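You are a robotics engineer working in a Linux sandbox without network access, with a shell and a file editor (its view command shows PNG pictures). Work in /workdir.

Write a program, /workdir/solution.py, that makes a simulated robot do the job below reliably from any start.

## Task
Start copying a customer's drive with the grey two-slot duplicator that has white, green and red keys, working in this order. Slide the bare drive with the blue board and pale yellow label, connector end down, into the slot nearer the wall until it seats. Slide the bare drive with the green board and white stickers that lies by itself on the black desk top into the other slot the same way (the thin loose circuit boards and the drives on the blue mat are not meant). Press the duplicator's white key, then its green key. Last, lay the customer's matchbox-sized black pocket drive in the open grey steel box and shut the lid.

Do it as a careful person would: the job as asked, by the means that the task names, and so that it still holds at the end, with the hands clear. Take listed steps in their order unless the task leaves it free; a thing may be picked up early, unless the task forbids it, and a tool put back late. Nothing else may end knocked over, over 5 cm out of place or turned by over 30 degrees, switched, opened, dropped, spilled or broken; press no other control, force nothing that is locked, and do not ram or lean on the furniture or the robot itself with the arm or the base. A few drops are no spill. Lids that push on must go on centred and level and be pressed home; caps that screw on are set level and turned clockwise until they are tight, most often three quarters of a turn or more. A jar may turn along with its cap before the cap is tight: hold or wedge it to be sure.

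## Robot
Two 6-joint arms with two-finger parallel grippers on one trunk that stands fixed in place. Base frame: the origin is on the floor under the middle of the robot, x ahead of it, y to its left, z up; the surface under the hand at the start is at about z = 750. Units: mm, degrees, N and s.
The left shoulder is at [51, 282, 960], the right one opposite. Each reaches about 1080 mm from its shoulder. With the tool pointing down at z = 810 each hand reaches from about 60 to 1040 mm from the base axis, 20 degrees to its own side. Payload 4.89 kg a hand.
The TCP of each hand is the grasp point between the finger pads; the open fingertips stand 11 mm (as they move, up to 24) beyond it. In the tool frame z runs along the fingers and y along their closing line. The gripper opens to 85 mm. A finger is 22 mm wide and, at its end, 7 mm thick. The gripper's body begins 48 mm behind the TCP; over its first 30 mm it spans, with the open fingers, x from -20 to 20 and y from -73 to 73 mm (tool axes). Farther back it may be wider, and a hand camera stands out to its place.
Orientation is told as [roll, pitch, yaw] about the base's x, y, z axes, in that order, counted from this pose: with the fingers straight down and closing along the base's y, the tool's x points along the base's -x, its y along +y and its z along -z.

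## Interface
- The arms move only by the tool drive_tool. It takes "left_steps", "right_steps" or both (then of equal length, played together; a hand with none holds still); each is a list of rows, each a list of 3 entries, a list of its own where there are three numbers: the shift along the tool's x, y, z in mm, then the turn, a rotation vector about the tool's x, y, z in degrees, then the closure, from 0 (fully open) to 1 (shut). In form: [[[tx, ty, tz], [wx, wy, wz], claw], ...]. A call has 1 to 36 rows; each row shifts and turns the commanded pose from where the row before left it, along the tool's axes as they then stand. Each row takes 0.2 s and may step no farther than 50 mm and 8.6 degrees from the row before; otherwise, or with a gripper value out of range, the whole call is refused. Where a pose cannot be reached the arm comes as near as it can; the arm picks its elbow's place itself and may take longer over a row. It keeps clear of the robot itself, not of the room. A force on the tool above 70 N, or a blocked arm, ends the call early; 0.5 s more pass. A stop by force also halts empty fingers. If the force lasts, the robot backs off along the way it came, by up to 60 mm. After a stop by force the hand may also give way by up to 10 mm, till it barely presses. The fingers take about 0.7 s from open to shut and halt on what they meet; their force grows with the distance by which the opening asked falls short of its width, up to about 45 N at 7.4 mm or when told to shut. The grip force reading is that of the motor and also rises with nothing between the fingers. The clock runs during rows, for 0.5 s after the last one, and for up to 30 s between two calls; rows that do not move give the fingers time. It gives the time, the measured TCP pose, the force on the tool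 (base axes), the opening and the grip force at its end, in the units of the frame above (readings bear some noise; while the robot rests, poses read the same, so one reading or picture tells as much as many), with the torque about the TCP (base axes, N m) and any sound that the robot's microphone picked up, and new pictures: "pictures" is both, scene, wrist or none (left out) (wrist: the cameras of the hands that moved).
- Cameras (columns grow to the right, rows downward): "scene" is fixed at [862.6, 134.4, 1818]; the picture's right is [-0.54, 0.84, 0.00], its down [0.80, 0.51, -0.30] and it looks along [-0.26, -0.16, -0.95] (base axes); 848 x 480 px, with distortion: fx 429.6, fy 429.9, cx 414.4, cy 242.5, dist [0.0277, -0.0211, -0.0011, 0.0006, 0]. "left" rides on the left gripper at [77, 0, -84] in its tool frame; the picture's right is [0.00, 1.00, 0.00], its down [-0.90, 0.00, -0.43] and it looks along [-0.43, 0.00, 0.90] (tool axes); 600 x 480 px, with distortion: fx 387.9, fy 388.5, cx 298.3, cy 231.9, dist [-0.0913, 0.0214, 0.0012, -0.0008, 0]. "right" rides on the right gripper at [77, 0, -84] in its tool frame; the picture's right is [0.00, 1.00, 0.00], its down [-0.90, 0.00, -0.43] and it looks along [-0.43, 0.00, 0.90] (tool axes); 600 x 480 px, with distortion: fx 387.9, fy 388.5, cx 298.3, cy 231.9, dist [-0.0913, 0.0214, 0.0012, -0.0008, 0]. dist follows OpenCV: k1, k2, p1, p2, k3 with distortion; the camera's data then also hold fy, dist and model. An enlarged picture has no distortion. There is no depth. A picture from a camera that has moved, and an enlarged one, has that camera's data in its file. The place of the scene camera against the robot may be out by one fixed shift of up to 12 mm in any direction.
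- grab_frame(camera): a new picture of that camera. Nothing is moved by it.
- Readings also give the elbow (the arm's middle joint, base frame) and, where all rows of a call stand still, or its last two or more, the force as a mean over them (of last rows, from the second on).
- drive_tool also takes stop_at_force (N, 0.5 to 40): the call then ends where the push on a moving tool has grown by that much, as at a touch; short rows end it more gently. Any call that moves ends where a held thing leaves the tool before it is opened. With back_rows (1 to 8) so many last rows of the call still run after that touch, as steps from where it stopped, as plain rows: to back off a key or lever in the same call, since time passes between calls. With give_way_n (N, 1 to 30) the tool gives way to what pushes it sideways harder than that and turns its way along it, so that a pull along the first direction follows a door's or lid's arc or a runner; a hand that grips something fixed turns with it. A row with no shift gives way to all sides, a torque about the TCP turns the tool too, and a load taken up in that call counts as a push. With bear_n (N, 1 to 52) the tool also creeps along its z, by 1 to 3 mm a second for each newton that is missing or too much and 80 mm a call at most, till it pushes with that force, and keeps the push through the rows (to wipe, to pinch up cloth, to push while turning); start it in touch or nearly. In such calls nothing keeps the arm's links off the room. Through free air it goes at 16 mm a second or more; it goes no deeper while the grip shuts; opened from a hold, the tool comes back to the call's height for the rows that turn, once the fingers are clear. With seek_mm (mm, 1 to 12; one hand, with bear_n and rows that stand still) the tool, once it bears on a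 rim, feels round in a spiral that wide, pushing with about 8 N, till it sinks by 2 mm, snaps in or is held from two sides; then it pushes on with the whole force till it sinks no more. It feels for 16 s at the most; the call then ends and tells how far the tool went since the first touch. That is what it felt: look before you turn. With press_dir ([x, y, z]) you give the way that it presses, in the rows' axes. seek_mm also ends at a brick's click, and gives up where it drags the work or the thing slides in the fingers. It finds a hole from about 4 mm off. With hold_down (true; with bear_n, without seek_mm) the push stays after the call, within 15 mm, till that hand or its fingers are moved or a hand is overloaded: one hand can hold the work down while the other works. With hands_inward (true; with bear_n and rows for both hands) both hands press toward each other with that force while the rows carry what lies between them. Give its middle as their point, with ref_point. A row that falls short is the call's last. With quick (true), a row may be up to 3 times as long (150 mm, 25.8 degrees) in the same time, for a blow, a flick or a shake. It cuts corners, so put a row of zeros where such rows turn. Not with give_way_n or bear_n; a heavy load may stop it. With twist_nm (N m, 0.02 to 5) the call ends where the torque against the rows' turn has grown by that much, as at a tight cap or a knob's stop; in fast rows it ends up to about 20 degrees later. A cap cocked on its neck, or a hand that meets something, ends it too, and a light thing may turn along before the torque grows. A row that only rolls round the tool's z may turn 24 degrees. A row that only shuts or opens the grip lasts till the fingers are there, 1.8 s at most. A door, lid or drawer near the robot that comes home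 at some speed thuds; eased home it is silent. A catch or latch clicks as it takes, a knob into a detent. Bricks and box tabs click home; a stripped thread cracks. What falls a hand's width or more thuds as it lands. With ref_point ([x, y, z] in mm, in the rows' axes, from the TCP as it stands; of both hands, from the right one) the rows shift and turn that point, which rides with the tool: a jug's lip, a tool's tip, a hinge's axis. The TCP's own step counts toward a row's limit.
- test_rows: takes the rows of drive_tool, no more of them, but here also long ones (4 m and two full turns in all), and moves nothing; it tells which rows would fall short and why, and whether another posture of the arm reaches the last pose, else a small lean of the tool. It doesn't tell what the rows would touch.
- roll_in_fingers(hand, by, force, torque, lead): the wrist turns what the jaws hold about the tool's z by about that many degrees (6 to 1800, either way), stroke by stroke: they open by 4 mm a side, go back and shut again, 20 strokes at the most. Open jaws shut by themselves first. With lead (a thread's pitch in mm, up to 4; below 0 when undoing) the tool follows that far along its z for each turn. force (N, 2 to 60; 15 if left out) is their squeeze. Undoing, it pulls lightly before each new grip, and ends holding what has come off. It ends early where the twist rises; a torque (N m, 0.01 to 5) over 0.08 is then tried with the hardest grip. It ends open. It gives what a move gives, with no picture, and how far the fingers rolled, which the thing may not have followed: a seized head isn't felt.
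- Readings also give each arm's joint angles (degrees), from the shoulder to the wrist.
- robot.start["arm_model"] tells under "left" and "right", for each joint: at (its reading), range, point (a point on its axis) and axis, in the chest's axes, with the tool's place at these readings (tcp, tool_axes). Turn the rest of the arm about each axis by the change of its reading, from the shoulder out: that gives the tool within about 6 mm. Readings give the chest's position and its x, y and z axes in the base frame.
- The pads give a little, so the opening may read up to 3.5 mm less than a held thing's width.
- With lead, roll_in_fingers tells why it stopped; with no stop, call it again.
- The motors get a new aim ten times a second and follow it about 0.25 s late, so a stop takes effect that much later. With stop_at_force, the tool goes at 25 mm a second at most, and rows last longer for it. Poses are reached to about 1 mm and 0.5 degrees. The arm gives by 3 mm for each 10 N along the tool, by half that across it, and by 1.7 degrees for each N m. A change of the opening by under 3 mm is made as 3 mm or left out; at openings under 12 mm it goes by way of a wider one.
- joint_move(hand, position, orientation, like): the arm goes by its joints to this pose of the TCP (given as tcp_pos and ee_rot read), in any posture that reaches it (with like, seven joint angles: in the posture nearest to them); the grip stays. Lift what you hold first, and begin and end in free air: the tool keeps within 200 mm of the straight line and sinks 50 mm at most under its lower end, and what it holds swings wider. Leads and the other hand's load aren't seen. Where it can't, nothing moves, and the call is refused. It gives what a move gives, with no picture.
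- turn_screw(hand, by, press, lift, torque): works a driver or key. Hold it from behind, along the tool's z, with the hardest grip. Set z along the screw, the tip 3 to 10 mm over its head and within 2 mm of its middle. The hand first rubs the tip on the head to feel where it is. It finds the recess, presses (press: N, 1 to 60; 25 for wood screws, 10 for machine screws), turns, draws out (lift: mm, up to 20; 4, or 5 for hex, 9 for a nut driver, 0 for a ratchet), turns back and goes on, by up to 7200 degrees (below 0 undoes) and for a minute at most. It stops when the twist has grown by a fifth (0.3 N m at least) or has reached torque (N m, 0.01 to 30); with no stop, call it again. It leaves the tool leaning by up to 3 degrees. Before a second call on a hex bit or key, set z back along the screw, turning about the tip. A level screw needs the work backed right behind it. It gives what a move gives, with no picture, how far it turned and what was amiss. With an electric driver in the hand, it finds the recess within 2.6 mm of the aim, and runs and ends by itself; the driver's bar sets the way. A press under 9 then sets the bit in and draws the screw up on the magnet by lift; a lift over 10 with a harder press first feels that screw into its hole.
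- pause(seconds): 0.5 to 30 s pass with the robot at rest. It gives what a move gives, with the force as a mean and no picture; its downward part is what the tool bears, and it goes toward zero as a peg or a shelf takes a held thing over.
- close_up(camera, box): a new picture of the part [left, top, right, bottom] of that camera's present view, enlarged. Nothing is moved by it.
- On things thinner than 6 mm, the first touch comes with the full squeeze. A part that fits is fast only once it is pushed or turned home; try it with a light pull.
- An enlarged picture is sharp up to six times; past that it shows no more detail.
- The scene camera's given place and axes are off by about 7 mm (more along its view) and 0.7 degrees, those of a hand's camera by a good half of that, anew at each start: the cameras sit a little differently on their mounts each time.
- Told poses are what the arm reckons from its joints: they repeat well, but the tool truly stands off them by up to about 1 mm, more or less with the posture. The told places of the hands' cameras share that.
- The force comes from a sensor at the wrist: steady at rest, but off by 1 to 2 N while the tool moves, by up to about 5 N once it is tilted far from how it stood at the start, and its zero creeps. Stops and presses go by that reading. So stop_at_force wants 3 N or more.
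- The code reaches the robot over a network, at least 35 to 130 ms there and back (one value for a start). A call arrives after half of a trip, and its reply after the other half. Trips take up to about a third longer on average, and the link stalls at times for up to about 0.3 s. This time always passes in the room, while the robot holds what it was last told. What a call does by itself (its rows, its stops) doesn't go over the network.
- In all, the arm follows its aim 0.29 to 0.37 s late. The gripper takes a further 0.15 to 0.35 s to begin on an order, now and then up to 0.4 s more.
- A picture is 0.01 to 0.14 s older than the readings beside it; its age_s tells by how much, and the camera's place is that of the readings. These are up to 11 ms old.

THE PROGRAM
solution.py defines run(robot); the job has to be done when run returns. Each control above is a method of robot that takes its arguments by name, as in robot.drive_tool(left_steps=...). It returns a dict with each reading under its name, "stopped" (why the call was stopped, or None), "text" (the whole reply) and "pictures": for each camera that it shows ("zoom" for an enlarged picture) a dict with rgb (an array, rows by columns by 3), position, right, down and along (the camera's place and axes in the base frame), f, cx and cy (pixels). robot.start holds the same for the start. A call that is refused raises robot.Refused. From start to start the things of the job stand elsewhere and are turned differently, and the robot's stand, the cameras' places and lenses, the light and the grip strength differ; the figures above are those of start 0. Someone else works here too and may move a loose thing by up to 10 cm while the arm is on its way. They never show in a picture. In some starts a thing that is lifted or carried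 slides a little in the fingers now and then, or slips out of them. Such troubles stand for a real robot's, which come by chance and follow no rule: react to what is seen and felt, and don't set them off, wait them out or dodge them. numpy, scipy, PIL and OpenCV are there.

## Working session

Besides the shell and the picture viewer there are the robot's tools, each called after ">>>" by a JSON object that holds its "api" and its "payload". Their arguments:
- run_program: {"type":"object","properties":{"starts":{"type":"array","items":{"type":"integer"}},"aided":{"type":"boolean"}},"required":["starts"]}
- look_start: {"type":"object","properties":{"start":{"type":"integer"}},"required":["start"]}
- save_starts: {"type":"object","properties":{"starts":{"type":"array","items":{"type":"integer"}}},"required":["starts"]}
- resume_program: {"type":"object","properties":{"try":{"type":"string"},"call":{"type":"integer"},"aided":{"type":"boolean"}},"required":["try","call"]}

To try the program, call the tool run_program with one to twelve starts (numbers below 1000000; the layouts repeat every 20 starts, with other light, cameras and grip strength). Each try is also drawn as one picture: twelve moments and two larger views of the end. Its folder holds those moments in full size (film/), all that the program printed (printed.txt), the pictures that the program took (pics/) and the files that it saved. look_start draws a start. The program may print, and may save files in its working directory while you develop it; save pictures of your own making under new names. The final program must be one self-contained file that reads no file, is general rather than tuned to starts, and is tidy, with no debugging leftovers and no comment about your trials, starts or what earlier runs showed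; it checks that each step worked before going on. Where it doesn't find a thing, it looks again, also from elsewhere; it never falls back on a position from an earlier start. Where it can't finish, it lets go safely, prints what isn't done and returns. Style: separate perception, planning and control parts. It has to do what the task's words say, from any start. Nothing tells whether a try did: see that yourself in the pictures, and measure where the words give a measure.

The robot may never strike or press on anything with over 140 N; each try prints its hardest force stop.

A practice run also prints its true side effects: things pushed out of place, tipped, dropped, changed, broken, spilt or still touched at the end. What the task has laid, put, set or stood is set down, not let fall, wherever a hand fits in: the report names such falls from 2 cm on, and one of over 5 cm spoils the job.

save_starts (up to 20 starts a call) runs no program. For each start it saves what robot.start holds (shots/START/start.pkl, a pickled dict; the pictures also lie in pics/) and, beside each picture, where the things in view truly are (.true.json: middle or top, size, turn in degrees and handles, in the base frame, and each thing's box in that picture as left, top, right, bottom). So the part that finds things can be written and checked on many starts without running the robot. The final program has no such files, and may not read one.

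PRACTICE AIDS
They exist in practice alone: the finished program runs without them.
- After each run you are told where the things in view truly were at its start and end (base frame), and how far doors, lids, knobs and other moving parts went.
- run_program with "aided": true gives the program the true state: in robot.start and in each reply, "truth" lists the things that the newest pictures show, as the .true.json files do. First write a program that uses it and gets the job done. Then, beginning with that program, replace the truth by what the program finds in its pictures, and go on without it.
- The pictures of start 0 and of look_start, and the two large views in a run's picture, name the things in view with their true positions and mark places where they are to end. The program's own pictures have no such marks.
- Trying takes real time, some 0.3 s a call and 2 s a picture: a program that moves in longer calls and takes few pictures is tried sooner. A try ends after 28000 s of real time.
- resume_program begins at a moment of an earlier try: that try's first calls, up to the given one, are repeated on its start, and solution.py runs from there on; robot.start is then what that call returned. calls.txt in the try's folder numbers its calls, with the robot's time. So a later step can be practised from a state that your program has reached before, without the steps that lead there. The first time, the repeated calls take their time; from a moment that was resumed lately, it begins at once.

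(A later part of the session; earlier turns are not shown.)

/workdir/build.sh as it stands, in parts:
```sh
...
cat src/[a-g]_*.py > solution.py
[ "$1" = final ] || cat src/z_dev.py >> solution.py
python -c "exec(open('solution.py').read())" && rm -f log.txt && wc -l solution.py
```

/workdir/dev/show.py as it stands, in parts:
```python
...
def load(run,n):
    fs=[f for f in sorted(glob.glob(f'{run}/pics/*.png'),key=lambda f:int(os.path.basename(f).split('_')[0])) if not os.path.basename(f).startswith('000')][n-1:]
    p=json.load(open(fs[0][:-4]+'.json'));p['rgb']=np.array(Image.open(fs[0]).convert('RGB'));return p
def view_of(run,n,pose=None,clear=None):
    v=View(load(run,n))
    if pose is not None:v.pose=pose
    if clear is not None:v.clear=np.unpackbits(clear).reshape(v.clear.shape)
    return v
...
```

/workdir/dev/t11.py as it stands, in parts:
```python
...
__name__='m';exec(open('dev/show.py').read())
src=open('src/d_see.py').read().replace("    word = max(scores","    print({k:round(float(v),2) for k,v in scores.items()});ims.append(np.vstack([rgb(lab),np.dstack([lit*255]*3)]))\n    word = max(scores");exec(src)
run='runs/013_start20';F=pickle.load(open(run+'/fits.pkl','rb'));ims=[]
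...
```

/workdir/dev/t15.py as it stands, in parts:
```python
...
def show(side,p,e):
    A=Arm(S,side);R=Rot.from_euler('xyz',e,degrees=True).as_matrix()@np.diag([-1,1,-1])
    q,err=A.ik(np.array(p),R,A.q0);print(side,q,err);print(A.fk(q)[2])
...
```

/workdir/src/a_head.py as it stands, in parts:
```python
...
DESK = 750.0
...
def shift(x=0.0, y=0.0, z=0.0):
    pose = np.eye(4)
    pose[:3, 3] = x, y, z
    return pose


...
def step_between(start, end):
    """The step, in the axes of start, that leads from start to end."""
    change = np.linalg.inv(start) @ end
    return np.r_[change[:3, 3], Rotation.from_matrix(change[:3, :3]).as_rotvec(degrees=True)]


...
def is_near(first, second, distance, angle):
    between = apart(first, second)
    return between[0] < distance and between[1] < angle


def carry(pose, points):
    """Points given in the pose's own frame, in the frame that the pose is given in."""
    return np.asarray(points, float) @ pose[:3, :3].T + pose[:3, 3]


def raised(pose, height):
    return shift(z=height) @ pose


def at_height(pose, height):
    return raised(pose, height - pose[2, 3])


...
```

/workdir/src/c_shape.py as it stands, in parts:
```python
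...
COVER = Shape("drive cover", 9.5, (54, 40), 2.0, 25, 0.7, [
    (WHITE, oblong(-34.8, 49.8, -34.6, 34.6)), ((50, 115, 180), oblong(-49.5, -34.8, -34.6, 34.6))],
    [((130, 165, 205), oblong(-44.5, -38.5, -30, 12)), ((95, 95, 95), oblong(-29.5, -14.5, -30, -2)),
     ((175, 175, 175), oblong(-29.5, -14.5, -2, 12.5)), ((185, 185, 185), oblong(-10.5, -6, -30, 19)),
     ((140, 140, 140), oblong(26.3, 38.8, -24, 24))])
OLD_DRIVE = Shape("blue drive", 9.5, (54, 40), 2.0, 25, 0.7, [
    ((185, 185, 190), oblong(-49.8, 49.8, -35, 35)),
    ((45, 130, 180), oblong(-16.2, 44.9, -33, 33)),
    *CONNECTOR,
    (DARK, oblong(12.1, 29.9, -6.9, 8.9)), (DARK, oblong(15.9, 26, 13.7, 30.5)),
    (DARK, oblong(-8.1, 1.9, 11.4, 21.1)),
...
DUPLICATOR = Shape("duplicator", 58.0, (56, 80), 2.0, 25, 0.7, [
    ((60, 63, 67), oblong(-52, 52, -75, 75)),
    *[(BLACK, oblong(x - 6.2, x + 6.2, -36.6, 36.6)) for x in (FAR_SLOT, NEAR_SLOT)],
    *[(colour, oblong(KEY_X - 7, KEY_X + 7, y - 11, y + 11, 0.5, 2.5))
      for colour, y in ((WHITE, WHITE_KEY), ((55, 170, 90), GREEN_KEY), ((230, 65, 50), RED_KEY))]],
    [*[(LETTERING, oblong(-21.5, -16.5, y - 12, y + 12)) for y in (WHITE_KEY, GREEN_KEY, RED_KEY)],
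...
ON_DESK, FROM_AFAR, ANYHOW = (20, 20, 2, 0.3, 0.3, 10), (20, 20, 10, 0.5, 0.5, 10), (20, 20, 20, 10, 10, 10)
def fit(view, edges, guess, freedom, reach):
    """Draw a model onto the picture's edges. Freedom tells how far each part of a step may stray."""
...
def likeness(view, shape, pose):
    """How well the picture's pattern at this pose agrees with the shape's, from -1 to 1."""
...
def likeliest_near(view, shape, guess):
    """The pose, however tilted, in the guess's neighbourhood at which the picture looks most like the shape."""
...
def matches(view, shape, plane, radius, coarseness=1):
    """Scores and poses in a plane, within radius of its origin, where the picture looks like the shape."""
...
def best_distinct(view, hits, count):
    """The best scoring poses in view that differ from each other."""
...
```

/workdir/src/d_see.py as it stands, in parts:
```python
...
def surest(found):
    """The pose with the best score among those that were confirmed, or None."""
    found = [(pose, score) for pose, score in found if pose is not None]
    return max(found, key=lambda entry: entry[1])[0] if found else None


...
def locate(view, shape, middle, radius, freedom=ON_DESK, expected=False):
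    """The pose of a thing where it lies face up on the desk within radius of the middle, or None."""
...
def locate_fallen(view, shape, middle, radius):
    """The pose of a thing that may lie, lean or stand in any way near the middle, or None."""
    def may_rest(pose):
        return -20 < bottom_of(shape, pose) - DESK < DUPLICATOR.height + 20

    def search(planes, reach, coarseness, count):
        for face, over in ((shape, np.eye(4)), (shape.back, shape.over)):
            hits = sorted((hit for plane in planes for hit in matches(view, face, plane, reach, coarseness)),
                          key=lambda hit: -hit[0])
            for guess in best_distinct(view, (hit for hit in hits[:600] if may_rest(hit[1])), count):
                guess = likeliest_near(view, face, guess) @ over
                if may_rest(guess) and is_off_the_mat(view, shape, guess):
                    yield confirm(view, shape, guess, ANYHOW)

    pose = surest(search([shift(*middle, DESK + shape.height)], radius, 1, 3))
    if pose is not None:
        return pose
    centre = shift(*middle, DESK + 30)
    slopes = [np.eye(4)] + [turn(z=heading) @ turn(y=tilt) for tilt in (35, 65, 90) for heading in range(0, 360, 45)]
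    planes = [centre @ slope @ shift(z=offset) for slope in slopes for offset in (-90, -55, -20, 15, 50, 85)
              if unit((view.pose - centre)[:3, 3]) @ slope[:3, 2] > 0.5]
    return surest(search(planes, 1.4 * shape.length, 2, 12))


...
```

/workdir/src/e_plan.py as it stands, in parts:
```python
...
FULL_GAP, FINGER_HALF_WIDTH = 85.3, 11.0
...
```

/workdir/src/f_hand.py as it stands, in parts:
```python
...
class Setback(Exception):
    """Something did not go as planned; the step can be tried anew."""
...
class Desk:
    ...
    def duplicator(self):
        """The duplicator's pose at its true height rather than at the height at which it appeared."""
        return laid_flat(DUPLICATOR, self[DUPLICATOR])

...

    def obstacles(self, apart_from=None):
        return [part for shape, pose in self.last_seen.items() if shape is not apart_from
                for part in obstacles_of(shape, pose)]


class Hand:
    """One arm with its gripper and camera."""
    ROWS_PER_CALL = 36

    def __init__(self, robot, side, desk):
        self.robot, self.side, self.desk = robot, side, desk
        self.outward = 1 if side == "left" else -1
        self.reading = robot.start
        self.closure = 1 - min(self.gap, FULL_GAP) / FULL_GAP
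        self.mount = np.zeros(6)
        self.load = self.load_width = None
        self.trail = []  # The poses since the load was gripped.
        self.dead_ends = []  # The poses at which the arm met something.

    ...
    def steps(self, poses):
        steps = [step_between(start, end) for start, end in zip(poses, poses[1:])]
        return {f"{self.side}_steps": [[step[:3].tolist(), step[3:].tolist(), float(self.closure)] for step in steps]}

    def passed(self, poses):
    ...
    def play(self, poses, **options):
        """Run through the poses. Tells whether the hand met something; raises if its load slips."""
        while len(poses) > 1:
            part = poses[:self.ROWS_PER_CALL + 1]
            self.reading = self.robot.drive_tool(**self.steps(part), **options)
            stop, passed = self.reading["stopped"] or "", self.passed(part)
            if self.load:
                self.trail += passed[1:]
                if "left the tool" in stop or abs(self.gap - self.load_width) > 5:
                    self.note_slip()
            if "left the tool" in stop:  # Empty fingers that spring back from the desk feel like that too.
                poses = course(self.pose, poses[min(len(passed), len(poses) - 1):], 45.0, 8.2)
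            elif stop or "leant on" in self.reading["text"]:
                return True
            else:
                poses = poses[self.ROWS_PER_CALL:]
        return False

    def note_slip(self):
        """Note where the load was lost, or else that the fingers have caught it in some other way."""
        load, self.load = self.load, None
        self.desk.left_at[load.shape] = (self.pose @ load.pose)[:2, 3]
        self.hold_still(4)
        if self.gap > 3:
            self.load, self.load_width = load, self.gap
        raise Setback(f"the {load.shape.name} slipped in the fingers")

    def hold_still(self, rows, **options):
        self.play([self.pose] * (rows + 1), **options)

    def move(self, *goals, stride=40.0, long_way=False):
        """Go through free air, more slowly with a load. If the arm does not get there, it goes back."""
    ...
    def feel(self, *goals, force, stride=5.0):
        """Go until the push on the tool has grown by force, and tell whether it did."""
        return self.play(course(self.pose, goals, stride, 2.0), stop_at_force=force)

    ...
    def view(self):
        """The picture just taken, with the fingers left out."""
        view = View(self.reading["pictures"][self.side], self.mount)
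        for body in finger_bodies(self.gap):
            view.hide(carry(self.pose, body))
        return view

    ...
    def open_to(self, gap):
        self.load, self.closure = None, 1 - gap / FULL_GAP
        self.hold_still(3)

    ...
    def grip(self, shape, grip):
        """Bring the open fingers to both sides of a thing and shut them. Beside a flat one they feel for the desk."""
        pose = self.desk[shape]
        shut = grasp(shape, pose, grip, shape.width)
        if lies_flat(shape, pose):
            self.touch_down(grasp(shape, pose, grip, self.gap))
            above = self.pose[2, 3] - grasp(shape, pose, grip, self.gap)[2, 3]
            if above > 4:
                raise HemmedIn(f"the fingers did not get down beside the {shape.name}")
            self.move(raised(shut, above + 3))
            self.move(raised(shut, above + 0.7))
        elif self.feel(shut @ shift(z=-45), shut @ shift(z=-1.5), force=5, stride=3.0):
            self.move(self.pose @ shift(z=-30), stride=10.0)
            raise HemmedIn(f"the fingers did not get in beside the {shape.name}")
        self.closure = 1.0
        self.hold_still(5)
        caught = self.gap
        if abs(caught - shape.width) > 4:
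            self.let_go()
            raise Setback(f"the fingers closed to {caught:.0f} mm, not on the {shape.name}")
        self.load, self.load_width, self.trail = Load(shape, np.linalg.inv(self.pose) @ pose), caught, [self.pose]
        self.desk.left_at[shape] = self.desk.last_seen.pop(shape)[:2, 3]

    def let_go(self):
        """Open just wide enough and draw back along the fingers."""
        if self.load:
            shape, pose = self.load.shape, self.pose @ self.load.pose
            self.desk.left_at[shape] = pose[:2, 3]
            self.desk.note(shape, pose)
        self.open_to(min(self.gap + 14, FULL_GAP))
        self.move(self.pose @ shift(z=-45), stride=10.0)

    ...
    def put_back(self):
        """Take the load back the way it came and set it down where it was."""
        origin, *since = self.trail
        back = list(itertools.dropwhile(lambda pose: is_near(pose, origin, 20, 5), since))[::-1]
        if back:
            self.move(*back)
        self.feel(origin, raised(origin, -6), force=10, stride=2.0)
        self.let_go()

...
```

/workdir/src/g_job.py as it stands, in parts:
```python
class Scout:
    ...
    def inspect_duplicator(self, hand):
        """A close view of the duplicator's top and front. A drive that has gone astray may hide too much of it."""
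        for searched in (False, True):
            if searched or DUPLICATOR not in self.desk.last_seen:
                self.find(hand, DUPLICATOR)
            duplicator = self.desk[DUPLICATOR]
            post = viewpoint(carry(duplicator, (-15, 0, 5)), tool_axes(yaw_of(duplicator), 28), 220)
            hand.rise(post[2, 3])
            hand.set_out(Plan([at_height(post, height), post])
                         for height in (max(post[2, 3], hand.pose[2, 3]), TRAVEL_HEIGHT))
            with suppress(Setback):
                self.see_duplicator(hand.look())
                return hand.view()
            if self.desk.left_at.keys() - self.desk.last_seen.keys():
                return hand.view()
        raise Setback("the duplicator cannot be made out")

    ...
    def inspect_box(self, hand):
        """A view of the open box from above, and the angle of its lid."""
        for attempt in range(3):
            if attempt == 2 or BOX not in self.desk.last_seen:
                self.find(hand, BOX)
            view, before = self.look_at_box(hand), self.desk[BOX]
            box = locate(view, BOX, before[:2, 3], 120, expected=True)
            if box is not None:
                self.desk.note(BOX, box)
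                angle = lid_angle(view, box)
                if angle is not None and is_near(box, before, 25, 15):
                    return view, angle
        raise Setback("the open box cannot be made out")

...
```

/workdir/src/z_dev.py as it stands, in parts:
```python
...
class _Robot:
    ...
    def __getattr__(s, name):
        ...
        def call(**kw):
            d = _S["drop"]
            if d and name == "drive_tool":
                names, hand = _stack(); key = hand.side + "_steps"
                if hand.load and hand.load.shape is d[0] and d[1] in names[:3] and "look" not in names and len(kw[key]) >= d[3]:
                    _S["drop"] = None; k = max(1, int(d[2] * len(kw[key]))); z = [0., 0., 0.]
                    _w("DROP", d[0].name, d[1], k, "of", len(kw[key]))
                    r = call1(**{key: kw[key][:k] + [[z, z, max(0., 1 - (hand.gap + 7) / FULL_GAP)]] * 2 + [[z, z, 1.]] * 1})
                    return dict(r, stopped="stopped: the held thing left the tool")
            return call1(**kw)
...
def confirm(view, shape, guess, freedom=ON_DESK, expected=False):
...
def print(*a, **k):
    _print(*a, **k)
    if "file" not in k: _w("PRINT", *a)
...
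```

```bash
cd /workdir; cat dev/ev.py | head -30; python dev/show.py 026_start205 18 19 20; cp pics/a.png pics/b.png; python dev/show.py 026_start200 25 26 27; cp pics/a.png pics/c.png; python dev/show.py 026_start204 15 16 17
```

```text
import pickle,sys,time,glob
exec(''.join(open(f).read() for f in sorted(glob.glob('src/[a-d]_*.py'))))
def rgb(l):return (cv2.cvtColor(l,cv2.COLOR_Lab2RGB)*255).astype(np.uint8)
def truth(T,shape):
    if shape in(OLD_DRIVE,NEW_DRIVE):
        t=T['old customer drive' if shape is OLD_DRIVE else 'new blank drive'];return level([*t['centre'][:2],759.5],t['yaw']-90)
    if shape is POCKET_DRIVE:
        t=T['small pocket drive'];return level([*t['centre'][:2],760],t['yaw']+90)@shift(-4)
    if shape is DUPLICATOR:
        t=T["duplicator's target bay"];return level([*t['top'][:2],808],t['yaw']+90)@shift(6)
    if shape is BOX:
        t=T['steel drive box'];return level([*t['top'][:2],784],t['yaw']+90)@shift(-7)
def draw(view,edges,pose,im=None,col=(255,0,255)):
    im=view.rgb.copy() if im is None else im
    for u in view.project(carry(pose,edges.points)):cv2.circle(im,(int(u[0]*16),int(u[1]*16)),10,col,-1,cv2.LINE_AA,4)
    return im
np.set_printoptions(precision=1,suppress=True,linewidth=200)
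```

View /workdir/pics/b.png

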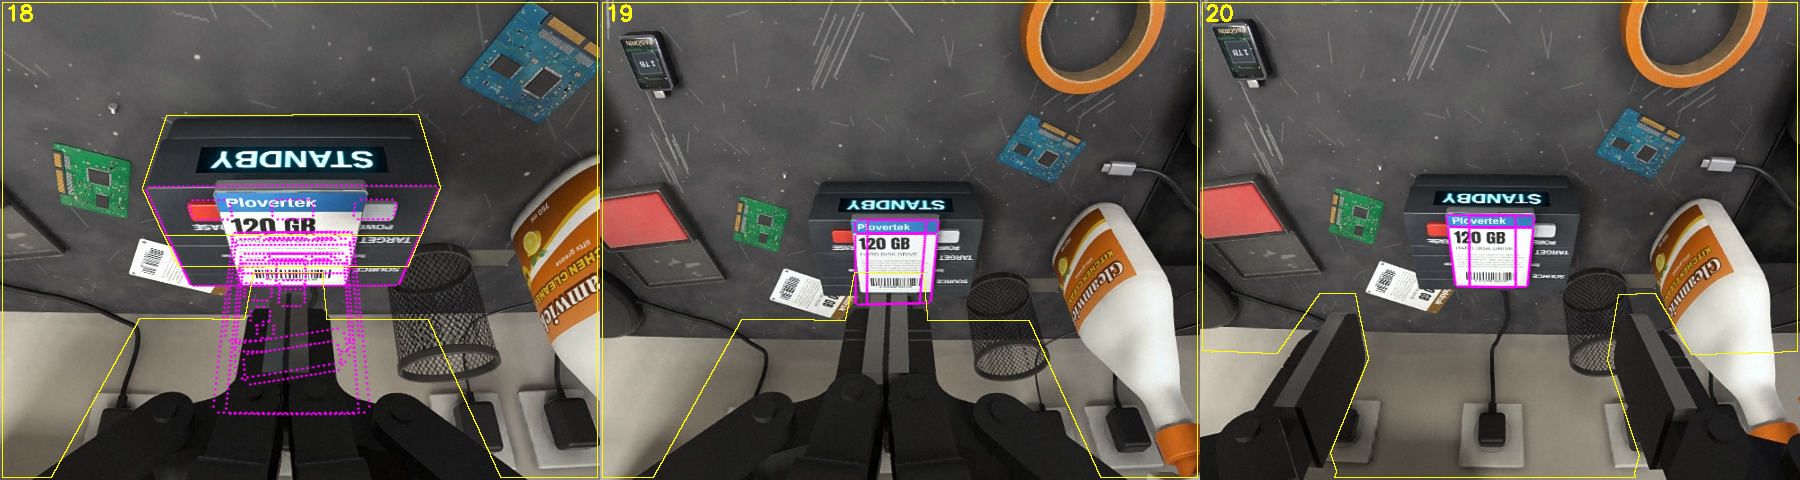

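```bash
cd /workdir; cat > dev/t20.py <<'E'
import sys; sys.argv=sys.argv[:1]
exec(open('dev/show.py').read().split("if __name__")[0])
def V(run,n):
    F=pickle.load(open(f'runs/{run}/fits.pkl','rb'))
    e=[x for x in F if x[0]==n][0]
    return view_of('runs/'+run,n,e[5],e[4]),e
for run,n in (('026_start200',26),('026_start204',16),('026_start205',18),('026_start206',None)):
    F=pickle.load(open(f'runs/{run}/fits.pkl','rb'))
    if n is None:
        import re
        n=int([l for l in open(f'runs/{run}/log.txt') if 'duplicator NO' in l][0].split()[0][1:])
    v,e=V(run,n); v.clear[2:-2,2:-2]=1
    t=time.time();p=locate(v,DUPLICATOR,e[2][:2,3],120,expected=True)
    print(run,e[1],None if p is None else step_between(e[2],p),round(time.time()-t,1))
    if p is not None: print(likeness(v,DUPLICATOR,p),fit(v,DUPLICATOR.edges,p,ON_DESK,2.)[1:])
for n in (19,20):
    v,e=V('026_start205',n)
    for z in (DESK+9.5,DESK+58+9.5):
        hits=list(matches(v,COVER,shift(1030,50,z),190))
        for g in best_distinct(v,hits,3):
            g=likeliest_near(v,COVER,g)@OLD_DRIVE.over
            p,s=confirm(v,OLD_DRIVE,g,ANYHOW)
            if p is not None: print(n,z,carry(p,(0,0,-4.75)),p[:3,2]*57,round(s,2))
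E
python dev/t20.py; grep -h "open_to" runs/025_start110/log.txt | cut -c1-150 | head
```

```text
026_start200 duplicator [  9.1  19.7   0.6   0.    0.  -12.7] 1.8
0.6546170115470886 (np.float64(0.4620755339066558), np.float64(1.0))
026_start204 duplicator [-45.5  -2.   -1.3   0.    0.    1.8] 1.7
0.8279174566268921 (np.float64(0.618535878911278), np.float64(1.0))
026_start205 duplicator None 1.8
026_start206 duplicator [-50.3  -0.8  -0.4   0.    0.    0.5] 1.6
0.8504343032836914 (np.float64(0.5949567384771195), np.float64(1.0))
19 759.5 [1058.8   55.8  771.9] [ 18.4  -6.3 -53.6] 0.56
19 759.5 [1050.9   43.2  779.5] [ 16.5   4.4 -54.4] 0.41
19 817.5 [1006.5   49.7  817.6] [  0.6  -0.4 -57. ] 0.65
19 817.5 [1137.8   68.9  693.1] [ 33.3  15.1 -43.8] 0.32
19 817.5 [1018.2   49.4  807.9] [  3.1 -15.1 -54.9] 0.41
20 759.5 [1066.4   57.1  757.4] [  8.1  -2.5 -56.4] 0.63
20 759.5 [1064.    39.5  759.7] [  7.4   3.  -56.4] 0.52
20 817.5 [1003.2   50.1  817.1] [ -4.2  -0.1 -56.8] 0.82
#42 t101 l open_to<take<fetch_drive n3 [739.   99.1 999.5] [ 0.1 -2.6 -0.1] F [0.1 0.4 0.5] gap 81.2 j6 15.2 
#70 t153 l open_to<let_go<push_home n3 [1032.8   99.5  832.8] [ -1.  -56.    0.8] F [0.7 0.6 2.8] gap 83.2 j6 7.9 
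#85 t171 l open_to<take<fetch_drive n3 [ 591.   136.4 1001.1] [-0.1  0.1  0.1] F [0.5 0.4 0.5] gap 83.2 j6 15.3 
#112 t206 l open_to<take<fetch_drive n3 [ 607.9  141.  1001.3] [-0.2  0.1  0. ] F [-0.1 -0.4  1. ] gap 81.6 j6 14.3 
#113 t208 l open_to<take<rearrange n3 [ 607.9  141.1 1001.3] [-0.2  0.1  0. ] F [-0.1 -0.4  1. ] gap 81.6 j6 14.3 
#134 t235 l open_to<take<fetch_drive n3 [ 608.   140.2 1000.4] [ 0.  -0.1  0. ] F [0.  0.  0.6] gap 81.2 j6 14.5 
#135 t237 l open_to<take<rearrange n3 [ 608.   140.2 1000.4] [ 0.  -0.1  0. ] F [0.  0.1 0.6] gap 81.2 j6 14.5 
#154 t269 l open_to<let_go<set_down n3 [857.   99.8 768.8] [   0.7   -0.5 -179.5] F [-0.3 -0.5  0.5] gap 83.2 j6 -166.8 
#158 t274 l open_to<take<fetch_drive n3 [ 857.7   99.8 1000.9] [   0.6   -0.7 -179.5] F [ 0.2 -0.5  0.6] gap 83.2 j6 -166.8 
#182 t321 l open_to<let_go<push_home n3 [993.9  99.4 832.6] [ -0.9 -55.2   1.6] F [1.6 0.8 2.2] gap 83.2 j6 9.1 
```

```bash
cd /workdir; cp -r src src_v3; python - <<'E'
import re
def sub(f,a,b):
    s=open(f).read(); assert s.count(a)==1,(f,a,s.count(a)); open(f,'w').write(s.replace(a,b))
f='src/f_hand.py'
sub(f,'''    ROWS_PER_CALL = 36
''','''    ROWS_PER_CALL = 36
    SQUEEZE = 10.0  # Enough for the full grip, while the fingers cannot snap shut on something that slips out.
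''')
sub(f,'''        self.closure = 1 - min(self.gap, FULL_GAP) / FULL_GAP
''','''        self.asked_gap = min(self.gap, FULL_GAP)
''')
sub(f,'''        return {f"{self.side}_steps": [[step[:3].tolist(), step[3:].tolist(), float(self.closure)] for step in steps]}
''','''        closure = float(1 - self.asked_gap / FULL_GAP)
        return {f"{self.side}_steps": [[step[:3].tolist(), step[3:].tolist(), closure] for step in steps]}
''')
sub(f,'''                    self.note_slip()
''','''                    self.give_up_load()
''')
sub(f,'''    def note_slip(self):
        """Note where the load was lost, or else that the fingers have caught it in some other way."""
        load, self.load = self.load, None
        self.desk.left_at[load.shape] = (self.pose @ load.pose)[:2, 3]
        self.hold_still(4)
        if self.gap > 3:
            self.load, self.load_width = load, self.gap
        raise Setback(f"the {load.shape.name} slipped in the fingers")
''','''    def give_up_load(self):
        """Get the fingers clear of a load that has slipped. If they have caught it anew, they set it down first."""
        load, self.load = self.load, None
        self.desk.left_at[load.shape] = (self.pose @ load.pose)[:2, 3]
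        self.hold_still(4)
        if self.gap > self.asked_gap + 3:
            self.feel(at_height(self.pose, DESK), force=6)
        self.let_go()
        raise Setback(f"the {load.shape.name} slipped out of the fingers")
''')
sub(f,'''        self.load, self.closure = None, 1 - gap / FULL_GAP
''','''        self.load, self.asked_gap = None, gap
''')
sub(f,'''        self.closure = 1.0
''','''        self.asked_gap = shape.width - self.SQUEEZE
''')
sub(f,'''        self.open_to(min(self.gap + 14, FULL_GAP))
''','''        self.open_to(min(max(self.gap, self.asked_gap + self.SQUEEZE) + 14, FULL_GAP))
''')
sub(f,'''        """Take the load back the way it came and set it down where it was."""
        origin, *since = self.trail
        back = list(itertools.dropwhile(lambda pose: is_near(pose, origin, 20, 5), since))[::-1]
        if back:
            self.move(*back)
        self.feel''','''        """Take the load back the way it came, a little higher in case it has slid, and set it down where it was."""
        origin = self.trail[0]
        self.move(*(raised(pose, 15) for pose in self.trail[::-1]))
        self.feel''')
sub(f,'''    def obstacles(self, apart_from=None):
''','''    def relocate_duplicator(self, pose):
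        """Note that the duplicator has moved, and with it what stands in it."""
        change = pose @ np.linalg.inv(self.duplicator)
        self.last_seen = {shape: change @ old if old[2, 3] > pose[2, 3] - 5 else old
                          for shape, old in self.last_seen.items()}

    def obstacles(self, apart_from=None):
''')
f='src/g_job.py'
sub(f,'''        for searched in (False, True):
            if searched or DUPLICATOR not in self.desk.last_seen:
''','''        for attempt in range(3):
            if attempt == 2 or DUPLICATOR not in self.desk.last_seen:
''')
sub(f,'''            if self.desk.left_at.keys() - self.desk.last_seen.keys():
                return hand.view()
''','''            pose = locate(hand.view(), DUPLICATOR, duplicator[:2, 3], 120, expected=True)
            if pose is not None and not is_near(pose, duplicator, 4, 3):
                self.desk.relocate_duplicator(pose)
            elif self.desk.left_at:
                return hand.view()
''')
f='src/d_see.py'
sub(f,'''    pose = surest(search([shift(*middle, DESK + shape.height)], radius, 1, 3))
''','''    levels = [shift(*middle, ground + shape.height) for ground in (DESK, DESK + DUPLICATOR.height)]
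    pose = surest(entry for plane in levels for entry in search([plane], radius, 1, 3))
''')
f='src/z_dev.py'
sub(f,'''[[z, z, max(0., 1 - (hand.gap + 7) / FULL_GAP)]] * 2 + [[z, z, 1.]] * 1}''','''[[z, z, max(0., 1 - (hand.gap + 7) / FULL_GAP)]] * 2 + [[z, z, kw[key][0][2]]] * 1}''')
E
grep -n "closure" src/*.py; ./build.sh
```

```text
src/f_hand.py:79:        closure = float(1 - self.asked_gap / FULL_GAP)
src/f_hand.py:80:        return {f"{self.side}_steps": [[step[:3].tolist(), step[3:].tolist(), closure] for step in steps]}
1669 solution.py
```

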